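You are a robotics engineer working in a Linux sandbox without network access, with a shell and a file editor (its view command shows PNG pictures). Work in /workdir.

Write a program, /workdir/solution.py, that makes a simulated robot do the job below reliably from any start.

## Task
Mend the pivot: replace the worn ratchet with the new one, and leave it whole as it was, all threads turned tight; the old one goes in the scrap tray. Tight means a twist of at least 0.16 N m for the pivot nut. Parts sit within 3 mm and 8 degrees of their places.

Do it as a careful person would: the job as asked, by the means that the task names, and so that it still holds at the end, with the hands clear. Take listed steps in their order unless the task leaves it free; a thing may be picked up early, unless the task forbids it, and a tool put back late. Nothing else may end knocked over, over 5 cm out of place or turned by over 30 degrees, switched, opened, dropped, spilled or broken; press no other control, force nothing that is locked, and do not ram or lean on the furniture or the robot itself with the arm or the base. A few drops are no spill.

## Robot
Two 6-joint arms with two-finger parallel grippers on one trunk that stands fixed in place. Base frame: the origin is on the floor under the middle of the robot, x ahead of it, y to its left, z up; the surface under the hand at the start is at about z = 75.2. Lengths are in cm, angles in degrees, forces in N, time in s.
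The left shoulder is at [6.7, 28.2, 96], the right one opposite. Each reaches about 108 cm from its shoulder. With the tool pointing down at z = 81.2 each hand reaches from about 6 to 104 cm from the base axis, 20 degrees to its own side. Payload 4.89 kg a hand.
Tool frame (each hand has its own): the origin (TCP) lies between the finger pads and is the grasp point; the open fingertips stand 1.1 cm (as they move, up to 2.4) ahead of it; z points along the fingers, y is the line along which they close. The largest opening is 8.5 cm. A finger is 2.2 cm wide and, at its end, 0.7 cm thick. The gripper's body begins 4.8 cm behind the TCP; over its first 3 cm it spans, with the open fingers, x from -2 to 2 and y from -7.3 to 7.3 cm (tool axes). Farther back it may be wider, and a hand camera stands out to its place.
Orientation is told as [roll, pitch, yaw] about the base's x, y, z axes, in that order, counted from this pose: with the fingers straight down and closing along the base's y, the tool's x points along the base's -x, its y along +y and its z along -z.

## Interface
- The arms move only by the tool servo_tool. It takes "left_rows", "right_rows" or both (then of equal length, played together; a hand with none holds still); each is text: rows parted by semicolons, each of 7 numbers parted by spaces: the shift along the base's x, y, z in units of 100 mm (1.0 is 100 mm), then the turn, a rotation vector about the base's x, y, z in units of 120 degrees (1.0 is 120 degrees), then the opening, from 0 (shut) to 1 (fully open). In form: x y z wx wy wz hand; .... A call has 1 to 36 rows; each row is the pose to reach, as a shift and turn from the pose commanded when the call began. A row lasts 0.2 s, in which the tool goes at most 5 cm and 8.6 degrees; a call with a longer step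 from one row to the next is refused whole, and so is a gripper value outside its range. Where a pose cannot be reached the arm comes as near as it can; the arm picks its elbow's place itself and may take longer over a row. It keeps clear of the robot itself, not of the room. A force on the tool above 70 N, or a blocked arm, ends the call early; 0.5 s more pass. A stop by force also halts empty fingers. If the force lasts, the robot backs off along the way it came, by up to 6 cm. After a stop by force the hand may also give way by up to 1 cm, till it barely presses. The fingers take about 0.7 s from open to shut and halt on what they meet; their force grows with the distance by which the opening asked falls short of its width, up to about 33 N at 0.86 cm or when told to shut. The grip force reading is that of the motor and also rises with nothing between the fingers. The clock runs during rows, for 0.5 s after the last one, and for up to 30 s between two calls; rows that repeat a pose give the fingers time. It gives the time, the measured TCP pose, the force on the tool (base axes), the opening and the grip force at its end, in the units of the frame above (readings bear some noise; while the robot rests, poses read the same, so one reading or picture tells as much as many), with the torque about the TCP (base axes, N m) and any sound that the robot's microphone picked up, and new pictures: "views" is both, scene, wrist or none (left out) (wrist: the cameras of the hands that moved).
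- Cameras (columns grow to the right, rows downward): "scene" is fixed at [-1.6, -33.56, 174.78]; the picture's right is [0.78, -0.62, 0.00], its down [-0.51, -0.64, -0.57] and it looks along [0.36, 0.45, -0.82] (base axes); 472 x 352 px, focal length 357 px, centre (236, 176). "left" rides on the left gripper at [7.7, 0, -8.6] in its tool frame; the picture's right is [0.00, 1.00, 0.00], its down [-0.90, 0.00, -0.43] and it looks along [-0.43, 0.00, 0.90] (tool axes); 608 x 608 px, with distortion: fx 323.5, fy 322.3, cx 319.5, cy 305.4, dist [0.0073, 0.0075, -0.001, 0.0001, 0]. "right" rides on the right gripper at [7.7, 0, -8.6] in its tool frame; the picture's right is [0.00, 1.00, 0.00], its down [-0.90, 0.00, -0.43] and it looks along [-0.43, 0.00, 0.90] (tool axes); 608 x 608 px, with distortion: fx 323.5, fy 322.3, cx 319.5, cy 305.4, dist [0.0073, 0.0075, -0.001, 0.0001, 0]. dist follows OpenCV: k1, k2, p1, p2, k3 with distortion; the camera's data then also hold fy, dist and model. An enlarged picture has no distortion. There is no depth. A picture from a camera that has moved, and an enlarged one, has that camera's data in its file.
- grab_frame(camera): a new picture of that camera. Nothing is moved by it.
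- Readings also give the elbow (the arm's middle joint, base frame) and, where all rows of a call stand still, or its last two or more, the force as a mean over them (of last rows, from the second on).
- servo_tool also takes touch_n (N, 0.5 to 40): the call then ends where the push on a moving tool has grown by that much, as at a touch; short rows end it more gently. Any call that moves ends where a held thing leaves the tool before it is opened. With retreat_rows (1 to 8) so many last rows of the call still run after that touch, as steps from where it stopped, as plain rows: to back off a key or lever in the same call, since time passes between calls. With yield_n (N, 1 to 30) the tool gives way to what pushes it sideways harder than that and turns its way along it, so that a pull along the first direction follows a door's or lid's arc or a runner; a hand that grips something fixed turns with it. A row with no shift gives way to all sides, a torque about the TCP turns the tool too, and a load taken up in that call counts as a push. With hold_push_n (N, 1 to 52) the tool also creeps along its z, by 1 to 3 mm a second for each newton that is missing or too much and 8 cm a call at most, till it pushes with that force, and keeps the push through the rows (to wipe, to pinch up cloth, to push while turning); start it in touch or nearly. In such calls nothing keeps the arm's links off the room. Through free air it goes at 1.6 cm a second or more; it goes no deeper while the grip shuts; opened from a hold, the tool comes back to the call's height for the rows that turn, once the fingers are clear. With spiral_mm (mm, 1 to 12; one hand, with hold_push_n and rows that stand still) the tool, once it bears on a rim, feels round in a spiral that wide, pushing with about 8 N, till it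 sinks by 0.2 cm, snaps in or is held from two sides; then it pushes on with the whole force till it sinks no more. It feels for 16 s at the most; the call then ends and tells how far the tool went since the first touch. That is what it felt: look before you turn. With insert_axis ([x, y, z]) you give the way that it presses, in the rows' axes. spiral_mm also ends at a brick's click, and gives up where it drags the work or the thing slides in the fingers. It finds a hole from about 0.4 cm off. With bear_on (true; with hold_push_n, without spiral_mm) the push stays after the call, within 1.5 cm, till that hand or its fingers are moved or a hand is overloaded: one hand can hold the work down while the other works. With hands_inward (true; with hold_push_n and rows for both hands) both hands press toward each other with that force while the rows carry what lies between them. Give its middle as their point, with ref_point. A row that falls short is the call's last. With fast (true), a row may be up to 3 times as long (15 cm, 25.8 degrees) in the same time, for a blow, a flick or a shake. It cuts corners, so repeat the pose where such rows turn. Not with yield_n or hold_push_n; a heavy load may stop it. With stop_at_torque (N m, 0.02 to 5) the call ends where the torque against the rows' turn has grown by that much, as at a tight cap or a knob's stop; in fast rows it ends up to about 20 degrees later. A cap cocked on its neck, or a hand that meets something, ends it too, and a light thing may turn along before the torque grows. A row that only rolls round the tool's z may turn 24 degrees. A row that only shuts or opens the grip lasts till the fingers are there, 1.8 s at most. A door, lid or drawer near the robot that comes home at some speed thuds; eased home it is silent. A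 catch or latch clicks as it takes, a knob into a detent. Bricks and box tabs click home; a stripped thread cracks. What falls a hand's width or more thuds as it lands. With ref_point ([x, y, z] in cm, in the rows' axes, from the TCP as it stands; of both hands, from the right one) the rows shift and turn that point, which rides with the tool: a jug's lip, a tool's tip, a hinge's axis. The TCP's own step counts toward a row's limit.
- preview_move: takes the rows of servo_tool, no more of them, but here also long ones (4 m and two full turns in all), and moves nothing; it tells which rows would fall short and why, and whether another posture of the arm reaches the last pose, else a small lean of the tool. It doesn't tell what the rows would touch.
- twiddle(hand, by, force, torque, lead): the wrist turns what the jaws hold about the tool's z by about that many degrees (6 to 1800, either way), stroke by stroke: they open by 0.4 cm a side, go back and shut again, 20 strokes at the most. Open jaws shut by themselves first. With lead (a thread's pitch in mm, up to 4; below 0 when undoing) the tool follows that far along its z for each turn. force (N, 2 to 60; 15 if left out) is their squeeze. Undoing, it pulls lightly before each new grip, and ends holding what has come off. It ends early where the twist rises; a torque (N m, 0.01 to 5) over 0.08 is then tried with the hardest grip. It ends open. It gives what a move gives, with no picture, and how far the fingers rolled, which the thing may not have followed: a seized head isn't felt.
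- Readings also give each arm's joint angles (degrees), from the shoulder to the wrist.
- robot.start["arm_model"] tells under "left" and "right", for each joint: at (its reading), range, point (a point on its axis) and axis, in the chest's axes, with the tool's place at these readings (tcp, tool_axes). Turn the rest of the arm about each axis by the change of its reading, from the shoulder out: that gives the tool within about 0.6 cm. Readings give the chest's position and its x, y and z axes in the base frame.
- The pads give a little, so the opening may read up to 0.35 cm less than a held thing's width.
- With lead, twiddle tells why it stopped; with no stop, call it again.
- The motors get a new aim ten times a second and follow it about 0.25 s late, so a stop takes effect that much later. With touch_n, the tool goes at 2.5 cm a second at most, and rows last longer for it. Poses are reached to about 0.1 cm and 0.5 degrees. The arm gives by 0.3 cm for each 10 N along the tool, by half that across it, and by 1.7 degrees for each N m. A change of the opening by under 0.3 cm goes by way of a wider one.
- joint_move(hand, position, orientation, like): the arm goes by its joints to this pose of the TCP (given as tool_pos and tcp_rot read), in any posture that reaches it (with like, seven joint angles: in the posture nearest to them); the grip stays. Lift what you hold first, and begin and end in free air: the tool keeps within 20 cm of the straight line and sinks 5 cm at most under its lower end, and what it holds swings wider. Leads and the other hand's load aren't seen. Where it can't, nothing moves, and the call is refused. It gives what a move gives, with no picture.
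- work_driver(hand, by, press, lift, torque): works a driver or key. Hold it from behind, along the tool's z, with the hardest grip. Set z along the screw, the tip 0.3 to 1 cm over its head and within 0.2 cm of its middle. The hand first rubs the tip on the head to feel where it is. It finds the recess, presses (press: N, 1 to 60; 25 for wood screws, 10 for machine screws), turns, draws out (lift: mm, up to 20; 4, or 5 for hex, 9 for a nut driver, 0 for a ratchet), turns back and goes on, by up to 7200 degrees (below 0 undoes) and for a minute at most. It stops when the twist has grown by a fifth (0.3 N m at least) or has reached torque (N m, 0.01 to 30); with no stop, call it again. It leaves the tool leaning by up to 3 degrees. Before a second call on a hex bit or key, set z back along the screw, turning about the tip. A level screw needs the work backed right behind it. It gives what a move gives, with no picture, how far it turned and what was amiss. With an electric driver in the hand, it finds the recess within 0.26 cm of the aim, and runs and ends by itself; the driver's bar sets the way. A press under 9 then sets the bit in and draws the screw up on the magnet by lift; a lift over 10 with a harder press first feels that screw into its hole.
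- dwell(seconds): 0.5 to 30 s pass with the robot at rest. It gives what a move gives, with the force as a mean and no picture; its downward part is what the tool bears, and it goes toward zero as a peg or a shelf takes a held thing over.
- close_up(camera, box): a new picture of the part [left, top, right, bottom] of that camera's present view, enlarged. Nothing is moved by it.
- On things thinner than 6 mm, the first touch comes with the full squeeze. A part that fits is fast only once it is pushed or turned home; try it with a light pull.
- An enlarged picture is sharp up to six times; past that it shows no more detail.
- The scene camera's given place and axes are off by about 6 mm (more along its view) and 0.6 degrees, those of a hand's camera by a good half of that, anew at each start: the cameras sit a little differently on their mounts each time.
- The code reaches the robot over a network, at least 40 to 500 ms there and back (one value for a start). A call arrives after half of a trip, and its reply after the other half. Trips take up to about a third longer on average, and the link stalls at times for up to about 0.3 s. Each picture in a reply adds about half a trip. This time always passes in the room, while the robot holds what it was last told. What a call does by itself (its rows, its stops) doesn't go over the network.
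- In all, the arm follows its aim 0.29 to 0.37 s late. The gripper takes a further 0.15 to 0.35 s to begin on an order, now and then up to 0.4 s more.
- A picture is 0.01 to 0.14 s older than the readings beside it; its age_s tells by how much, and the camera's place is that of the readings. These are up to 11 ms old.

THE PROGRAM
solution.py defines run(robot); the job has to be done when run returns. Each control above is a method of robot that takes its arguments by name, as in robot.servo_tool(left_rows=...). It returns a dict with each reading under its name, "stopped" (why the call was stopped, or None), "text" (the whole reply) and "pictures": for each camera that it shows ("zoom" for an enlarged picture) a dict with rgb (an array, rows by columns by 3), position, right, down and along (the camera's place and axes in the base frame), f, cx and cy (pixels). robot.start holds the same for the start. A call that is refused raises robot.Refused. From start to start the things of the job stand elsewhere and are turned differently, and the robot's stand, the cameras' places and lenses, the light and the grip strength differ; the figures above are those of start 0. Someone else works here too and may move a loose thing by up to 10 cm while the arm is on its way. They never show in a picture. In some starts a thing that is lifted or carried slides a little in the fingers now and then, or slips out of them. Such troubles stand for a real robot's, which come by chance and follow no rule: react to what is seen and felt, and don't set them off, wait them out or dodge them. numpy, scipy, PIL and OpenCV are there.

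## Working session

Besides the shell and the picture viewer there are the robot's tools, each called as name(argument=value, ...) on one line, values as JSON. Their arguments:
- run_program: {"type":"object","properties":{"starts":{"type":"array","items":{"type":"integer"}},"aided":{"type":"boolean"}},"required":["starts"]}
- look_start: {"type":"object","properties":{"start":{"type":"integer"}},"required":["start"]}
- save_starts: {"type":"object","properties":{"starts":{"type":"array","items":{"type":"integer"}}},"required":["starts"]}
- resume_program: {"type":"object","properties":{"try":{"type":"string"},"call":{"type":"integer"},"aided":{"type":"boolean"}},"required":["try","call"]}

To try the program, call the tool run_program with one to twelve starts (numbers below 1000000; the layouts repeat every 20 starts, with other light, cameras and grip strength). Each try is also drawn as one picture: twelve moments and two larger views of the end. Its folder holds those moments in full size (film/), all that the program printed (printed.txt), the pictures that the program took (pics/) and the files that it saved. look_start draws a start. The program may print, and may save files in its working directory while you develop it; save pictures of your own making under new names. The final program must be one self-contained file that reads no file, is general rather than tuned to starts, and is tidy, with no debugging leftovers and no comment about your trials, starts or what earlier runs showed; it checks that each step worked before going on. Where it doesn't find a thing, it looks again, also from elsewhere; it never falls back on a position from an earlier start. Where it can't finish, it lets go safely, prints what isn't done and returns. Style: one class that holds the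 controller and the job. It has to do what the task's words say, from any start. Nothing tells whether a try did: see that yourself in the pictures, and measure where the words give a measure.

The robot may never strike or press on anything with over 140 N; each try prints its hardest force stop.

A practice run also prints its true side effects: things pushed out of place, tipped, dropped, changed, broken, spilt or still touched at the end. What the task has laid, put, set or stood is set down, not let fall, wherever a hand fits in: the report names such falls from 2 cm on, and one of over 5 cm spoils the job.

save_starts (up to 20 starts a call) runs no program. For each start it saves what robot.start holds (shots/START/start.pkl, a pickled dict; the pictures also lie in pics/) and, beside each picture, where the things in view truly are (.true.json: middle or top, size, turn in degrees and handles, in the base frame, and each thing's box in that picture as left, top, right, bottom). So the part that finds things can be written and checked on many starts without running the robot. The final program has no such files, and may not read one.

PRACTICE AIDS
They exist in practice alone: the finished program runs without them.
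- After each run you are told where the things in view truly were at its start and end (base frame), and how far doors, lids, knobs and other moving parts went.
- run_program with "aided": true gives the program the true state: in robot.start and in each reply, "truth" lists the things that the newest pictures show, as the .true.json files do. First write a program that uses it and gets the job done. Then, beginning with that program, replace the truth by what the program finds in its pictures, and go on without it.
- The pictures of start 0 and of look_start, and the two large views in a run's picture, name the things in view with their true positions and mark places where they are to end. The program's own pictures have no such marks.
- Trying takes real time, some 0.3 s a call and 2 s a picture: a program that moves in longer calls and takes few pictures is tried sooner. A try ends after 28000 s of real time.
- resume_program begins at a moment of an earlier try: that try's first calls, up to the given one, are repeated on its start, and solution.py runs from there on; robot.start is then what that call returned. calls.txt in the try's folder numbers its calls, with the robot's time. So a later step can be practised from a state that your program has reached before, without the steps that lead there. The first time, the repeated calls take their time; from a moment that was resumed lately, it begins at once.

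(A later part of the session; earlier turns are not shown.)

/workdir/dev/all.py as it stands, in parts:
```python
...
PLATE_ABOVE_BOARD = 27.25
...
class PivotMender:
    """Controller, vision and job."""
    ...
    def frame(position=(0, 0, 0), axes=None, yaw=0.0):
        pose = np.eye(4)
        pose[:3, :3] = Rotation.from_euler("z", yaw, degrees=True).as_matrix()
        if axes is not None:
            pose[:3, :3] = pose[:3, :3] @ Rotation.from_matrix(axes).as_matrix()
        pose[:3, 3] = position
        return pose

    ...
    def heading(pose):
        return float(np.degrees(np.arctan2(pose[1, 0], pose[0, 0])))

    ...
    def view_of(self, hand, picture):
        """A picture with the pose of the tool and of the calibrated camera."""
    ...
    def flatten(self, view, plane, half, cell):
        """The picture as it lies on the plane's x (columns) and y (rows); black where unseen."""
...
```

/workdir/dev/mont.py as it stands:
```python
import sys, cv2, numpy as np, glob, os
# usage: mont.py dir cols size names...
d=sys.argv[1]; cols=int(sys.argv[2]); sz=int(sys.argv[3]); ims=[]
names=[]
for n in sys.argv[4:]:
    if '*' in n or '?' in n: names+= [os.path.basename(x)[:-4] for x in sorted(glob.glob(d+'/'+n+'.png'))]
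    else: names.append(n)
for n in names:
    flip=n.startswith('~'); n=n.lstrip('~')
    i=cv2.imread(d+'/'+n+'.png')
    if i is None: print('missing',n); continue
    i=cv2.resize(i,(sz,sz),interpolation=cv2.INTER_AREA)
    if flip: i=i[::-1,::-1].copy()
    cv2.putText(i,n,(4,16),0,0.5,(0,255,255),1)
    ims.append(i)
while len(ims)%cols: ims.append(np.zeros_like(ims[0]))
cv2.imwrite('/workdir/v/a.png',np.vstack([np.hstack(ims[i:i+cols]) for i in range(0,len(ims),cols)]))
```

```bash
cd /workdir; for s in 0 2 13; do grep -E "^mount|^pivot|^==" runs/008_start$s/printed.txt | cut -c1-220; stat -c '%y %w %n' runs/008_start$s runs/008_start$s/solution.py runs/008_start$s/printed.txt runs/008_start$s/v00*.pkl | head -4; done; head -36 runs/008_start13/printed.txt | cut -c1-170; python3 dev/mont.py runs/008_start13 4 450 'pics/*' 2>&1 | tail -1; ls runs/008_start13 runs/008_start13/pics | head -120 | tr '\n' ' '
```

```text
pivot [ 43.015   4.11  103.05 ] hd 83.4 tilt [0. 0.]
mount left [ 0.089 -0.199 -0.114] [-0.2    0.085  0.102] offset [ 0.047 -0.051 -0.061] top [ 42.968   4.413 106.809]
== state021 real 50s stack ['worn ratchet', 'damper ring', 'visor carrier', 'pivot cover', 'pivot nut'] held {'right': None, 'left': None} pivot [ 42.879   4.361 103.011] hd 89.4 tilt [1.3 0.8]
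mount right [ 0.285 -0.27  -0.77 ] [-0.204 -0.062  0.157] offset [-0.018 -0.052  0.01 ] top [ 42.88    4.414 106.86 ]
== state039 real 110s stack ['worn ratchet', 'damper ring', 'visor carrier', 'pivot cover', 'pivot nut'] held {'right': None, 'left': None} pivot [ 42.797   4.349 103.062] hd 89.4 tilt [1.2 1. ]
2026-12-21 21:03:14.269751824 +0000 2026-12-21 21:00:43.861746640 +0000 runs/008_start0
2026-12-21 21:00:43.873680288 +0000 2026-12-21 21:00:43.869746640 +0000 runs/008_start0/solution.py
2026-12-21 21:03:01.790610706 +0000 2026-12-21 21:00:45.295311860 +0000 runs/008_start0/printed.txt
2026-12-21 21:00:52.769746947 +0000 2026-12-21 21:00:52.765746947 +0000 runs/008_start0/v002.pkl
pivot [ 47.758 -10.706 103.05 ] hd 82.2 tilt [0. 0.]
mount left [ 0.026 -0.185 -0.42 ] [ 0.075 -0.371  0.487] offset [ 0.069  0.069 -0.048] top [ 47.966 -10.458 106.812]
== state022 real 57s stack ['worn ratchet', 'damper ring', 'visor carrier', 'pivot cover', 'pivot nut'] held {'right': None, 'left': None} pivot [ 47.889 -10.528 103.014] hd 90.2 tilt [1.2 1.1]
mount right [0.196 0.145 0.153] [-0.1    0.011 -0.082] offset [ 0.065 -0.01   0.024] top [ 47.954 -10.524 106.894]
== state040 real 118s stack ['worn ratchet', 'damper ring', 'visor carrier', 'pivot cover', 'pivot nut'] held {'right': None, 'left': None} pivot [ 47.862 -10.577 103.095] hd 90.3 tilt [1.4 0.8]
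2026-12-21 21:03:23.229752133 +0000 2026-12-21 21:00:43.709746635 +0000 runs/008_start2
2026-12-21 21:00:43.722134918 +0000 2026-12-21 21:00:43.721746635 +0000 runs/008_start2/solution.py
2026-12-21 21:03:12.081195161 +0000 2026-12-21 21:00:45.142214169 +0000 runs/008_start2/printed.txt
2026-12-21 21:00:55.488562350 +0000 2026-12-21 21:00:55.485747041 +0000 runs/008_start2/v003.pkl
pivot [ 48.207  -0.459 103.05 ] hd 83.4 tilt [0. 0.]
mount left [ 0.584  0.32  -0.402] [0.14  0.185 0.201] offset [ 0.087  0.096 -0.042] top [ 48.011  -0.43  106.808]
== state022 real 57s stack ['worn ratchet', 'damper ring', 'visor carrier', 'pivot cover', 'pivot nut'] held {'right': None, 'left': None} pivot [ 47.951  -0.484 103.009] hd 89.4 tilt [0.9 0.8]
mount right [-0.006  0.02  -0.474] [ 0.394 -0.295  0.005] offset [0.107 0.022 0.031] top [ 48.036  -0.511 106.881]
== state040 real 120s stack ['worn ratchet', 'damper ring', 'visor carrier', 'pivot cover', 'pivot nut'] held {'right': None, 'left': None} pivot [ 47.973  -0.588 103.082] hd 89.4 tilt [1.  1.2]
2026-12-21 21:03:25.305752204 +0000 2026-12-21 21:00:43.633746632 +0000 runs/008_start13
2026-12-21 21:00:43.644506366 +0000 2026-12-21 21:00:43.641746633 +0000 runs/008_start13/solution.py
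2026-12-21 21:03:13.375716491 +0000 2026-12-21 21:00:45.017746680 +0000 runs/008_start13/printed.txt
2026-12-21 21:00:55.521747042 +0000 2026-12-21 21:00:55.517747042 +0000 runs/008_start13/v003.pkl
#1 t=3 servo l [35.94, 31.97, 126.05] [0.0, 0.0, 0.0] F [0.3, 0.0, 0.3] Tz -0.02 o 8.51 g 0.0   
#2 t=6 servo r [46.53, -2.08, 118.11] [0.1, 0.0, 0.0] F [0.0, 0.9, 0.7] Tz -0.01 o 8.53 g 0.1   
pivot [ 48.207  -0.459 103.05 ] hd 83.4 tilt [0. 0.]
#5 t=10 servo r [35.89, -32.09, 119.76] [0.2, 0.0, 0.0] F [0.7, 0.1, -0.3] Tz 0.02 o 8.53 g 0.0   
#6 t=14 servo l [48.32, -0.47, 113.9] [0.0, 0.0, 0.0] F [-0.6, 0.5, 0.2] Tz -0.01 o 8.51 g 0.0   
   see v[7] pivot nut: match 0.96 support 0.79 [ 47.895  -1.068 105.294] hd -0.0 tilt [0.4 0.2]  ('truth', [47.9, -0.5, 106.3], -90.0, 1)
#8 t=18 servo l [47.64, -0.87, 111.3] [-0.1, 0.1, -89.9] F [-0.7, -0.1, -0.3] Tz -0.01 o 8.51 g 0.1   
   see v[9] pivot nut: match 0.97 support 0.77 [ 47.349  -0.228 105.434] hd 0.0 tilt [ 1.6 -0.5]  ('truth', [47.9, -0.5, 106.3], -90.0, 1)
#10 t=21 servo l [47.07, -9.2, 110.74] [0.1, 0.1, -60.1] F [0.2, 0.1, -0.3] Tz 0.0 o 8.51 g 0.2   
   see v[11] pivot nut: match 0.96 support 0.77 [ 47.951  -0.383 105.248] hd -0.0 tilt [0.6 0.5]  ('truth', [47.9, -0.5, 106.3], -90.0, 1)
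#12 t=24 servo l [55.01, 4.52, 110.76] [-0.3, -0.1, 0.0] F [0.2, 0.4, -0.2] Tz -0.05 o 8.51 g 0.0   
   see v[13] pivot nut: match 0.96 support 0.76 [ 47.997  -0.475 105.125] hd -0.0 tilt [0.9 1.4]  ('truth', [47.9, -0.5, 106.3], -90.0, 1)
#14 t=27 servo l [46.54, -1.73, 119.33] [0.1, -0.2, 44.9] F [0.5, 0.5, -0.5] Tz 0.0 o 8.51 g 0.1   
   see v[15] pivot nut: match 0.98 support 0.78 [ 48.019  -0.41  105.203] hd 0.0 tilt [ 0.6 -0.5]  ('truth', [47.9, -0.5, 106.3], -90.0, 1)
#16 t=30 servo l [48.06, 5.44, 110.89] [0.0, 0.0, 90.0] F [-0.2, -0.7, -0.5] Tz -0.02 o 8.51 g 0.1   
   see v[17] pivot nut: match 1.05 support 0.77 [ 48.024  -0.433 105.175] hd 0.0 tilt [-0.4  0.4]  ('truth', [47.9, -0.5, 106.3], -90.0, 1)
#18 t=32 servo l [47.74, -0.58, 110.84] [0.0, 0.0, 90.0] F [0.0, -0.6, 0.2] Tz 0.0 o 8.51 g 0.1   
   see v[19] pivot nut: match 0.92 support 0.70 [ 47.991  -0.514 105.209] hd -0.0 tilt [0.  2.3]  ('truth', [47.9, -0.5, 106.3], -90.0, 1)
#20 t=35 servo l [47.97, -0.45, 111.19] [0.0, 0.0, 90.0] F [0.0, -0.7, 0.0] Tz 0.01 o 0.01 g 27.5   
#21 t=40 servo l [47.88, -0.43, 109.25] [0.0, 0.0, 90.0] F [0.1, -0.3, 0.3] Tz 0.0 o 0.01 g 26.8 {'touch_n': 2.0} STOP stopped in row 19 (left hand): touch {'stopped in r
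#22 t=41 servo l [47.83, -0.55, 112.13] [0.0, 0.0, 90.0] F [-0.1, -0.4, 0.4] Tz -0.02 o 0.01 g 27.4   
   see v[7] pivot nut: match 0.94 support 0.78 [ 47.997  -0.428 105.722] hd -0.0 tilt [0.1 0.2]  ('truth', [47.9, -0.5, 106.3], -90.0, 1)
   see v[9] pivot nut: match 0.90 support 0.76 [ 47.982  -0.44  105.721] hd -0.0 tilt [1.1 0.8]  ('truth', [47.9, -0.5, 106.3], -90.0, 1)
   see v[11] pivot nut: match 1.00 support 0.77 [ 48.004  -0.442 105.713] hd -0.0 tilt [0.6 0.6]  ('truth', [47.9, -0.5, 106.3], -90.0, 1)
   see v[13] pivot nut: match 0.95 support 0.75 [ 47.996  -0.459 105.707] hd -0.0 tilt [0.7 1.3]  ('truth', [47.9, -0.5, 106.3], -90.0, 1)
   see v[15] pivot nut: match 0.99 support 0.77 [ 48.005  -0.415 105.712] hd 0.0 tilt [ 0.6 -0.7]  ('truth', [47.9, -0.5, 106.3], -90.0, 1)
   see v[17] pivot nut: match 1.06 support 0.77 [ 48.026  -0.43  105.703] hd 0.0 tilt [-0.3  0.4]  ('truth', [47.9, -0.5, 106.3], -90.0, 1)
   see v[19] pivot nut: match 0.94 support 0.71 [ 48.003  -0.487 105.708] hd 0.0 tilt [-0.   2.2]  ('truth', [47.9, -0.5, 106.3], -90.0, 1)
   see v[7, 9, 11, 13, 15, 17, 19] pivot cover: match 0.94 support 0.68 [ 48.002  -0.507 105.018] hd 83.4 tilt [0.9 0.8]  ('truth', [47.9, -0.6, 105.4], -90.0, 1)
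mount left [ 0.584  0.32  -0.402] [0.14  0.185 0.201] offset [ 0.087  0.096 -0.042] top [ 48.011  -0.43  106.808]
== state022 real 57s stack ['worn ratchet', 'damper ring', 'visor carrier', 'pivot cover', 'pivot nut'] held {'right': None, 'left': None} pivot [ 47.951  -0.484 103.009]
#23 t=48 servo l [36.06, 31.89, 120.05] [0.1, 0.2, 0.0] F [-0.2, 0.4, 0.3] Tz 0.02 o 0.01 g 27.1   
#24 t=52 servo r [47.97, -0.49, 113.65] [0.1, 0.1, 0.0] F [-0.8, 0.1, -1.1] Tz 0.02 o 8.53 g 0.1   
   see v[25] pivot nut: match 0.95 support 0.78 [ 48.181  -0.409 105.617] hd 0.0 tilt [ 2. -0.]  ('truth', [47.9, -0.5, 106.3], -90.0, 1)
#26 t=56 servo r [48.12, -0.37, 111.41] [0.0, 0.0, -90.2] F [-0.6, 0.5, 0.2] Tz -0.03 o 8.53 g 0.0   
   see v[27] pivot nut: match 0.98 support 0.78 [ 48.105  -0.66  105.627] hd 0.0 tilt [ 1.1 -0.6]  ('truth', [47.9, -0.5, 106.3], -90.0, 1)
ValueError: need at least one array to concatenate
runs/008_start13: calls.txt film film.png o007.jpg o009.jpg o011.jpg o013.jpg o015.jpg o017.jpg o019.jpg o025.jpg o027.jpg o029.jpg o031.jpg o033.jpg o035.jpg o037.jpg pics printed.txt solution.py state022.pkl state040.pkl v003.pkl v004.pkl v007.pkl v009.pkl v011.pkl v013.pkl v015.pkl v017.pkl v019.pkl v025.pkl v027.pkl v029.pkl v031.pkl v033.pkl v035.pkl v037.pkl v042.pkl v044.pkl v047.pkl  runs/008_start13/pics: 000_left.json 000_left.png 000_right.json 000_right.png 000_scene.json 000_scene.png 004_right.json 004_right.png 005_zoom.json 005_zoom.png 009_zoom.json 009_zoom.png 011_zoom.json 011_zoom.png 014_zoom.json 014_zoom.png 016_zoom.json 016_zoom.png 019_zoom.json 019_zoom.png 021_zoom.json 021_zoom.png 024_zoom.json 024_zoom.png 032_zoom.json 032_zoom.png 035_zoom.json 035_zoom.png 037_zoom.json 037_zoom.png 040_zoom.json 040_zoom.png 042_zoom.json 042_zoom.png 045_zoom.json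 045_zoom.png 047_zoom.json 047_zoom.png 054_right.json 054_right.png 056_right.json 056_right.png 060_left.json 060_left.png 
```

```bash
cd /workdir; cat > dev/off.py <<'E'
import sys, pickle, time, glob, os
exec(open('/workdir/dev/all.py').read())
np.set_printoptions(precision=3,suppress=True,linewidth=170)
def mender(start=0):
    return PivotMender(SimpleNamespace(start=pickle.load(open(f'/workdir/shots/{start%20}/start.pkl','rb'))))
def load(m,f):
    d=pickle.load(open(f,'rb')); pic=dict(d['pic']); pic['rgb']=cv2.imdecode(d['png'],1); h=d['hand']
    m.mount[h]=d['mount']; m.white[h]=d['white']; m.pivot=d['pivot']; m.stack=d['stack']
    if m.pivot is not None: m.board_z=m.pivot[2,3]-PLATE_ABOVE_BOARD
    v=m.view_of(h,pic); v.truth=d['truth']; return v
def u8(im): return np.clip(im[...,::-1],0,255).astype(np.uint8).copy()
def grid(ims,cols,size=None):
    if size: ims=[cv2.resize(i,(size,size),interpolation=cv2.INTER_AREA) for i in ims]
    ims=ims+[np.zeros_like(ims[0])]*(-len(ims)%cols)
    cv2.imwrite('/workdir/v/a.png',np.vstack([np.hstack(ims[r:r+cols]) for r in range(0,len(ims),cols)]))
def fmt(p): return f"{p[:3,3]} hd {PivotMender.heading(p):.1f} tilt {np.degrees(p[:2,2]).round(1)}"
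E
cat > dev/t10.py <<'E'
exec(open('/workdir/dev/off.py').read())
ims=[]
for s in (0,2,13):
    m=mender(s)
    for f in sorted(glob.glob(f'runs/008_start{s}/v*.pkl'))[-3:]:
        v=load(m,f); fl=m.flatten(v,m.frame((*m.pivot[:2,3],m.board_z)),30,0.1); ims.append(u8(fl)[::-1])
grid(ims,3)
E
python3 dev/t10.py
```

```text
(no output)
```

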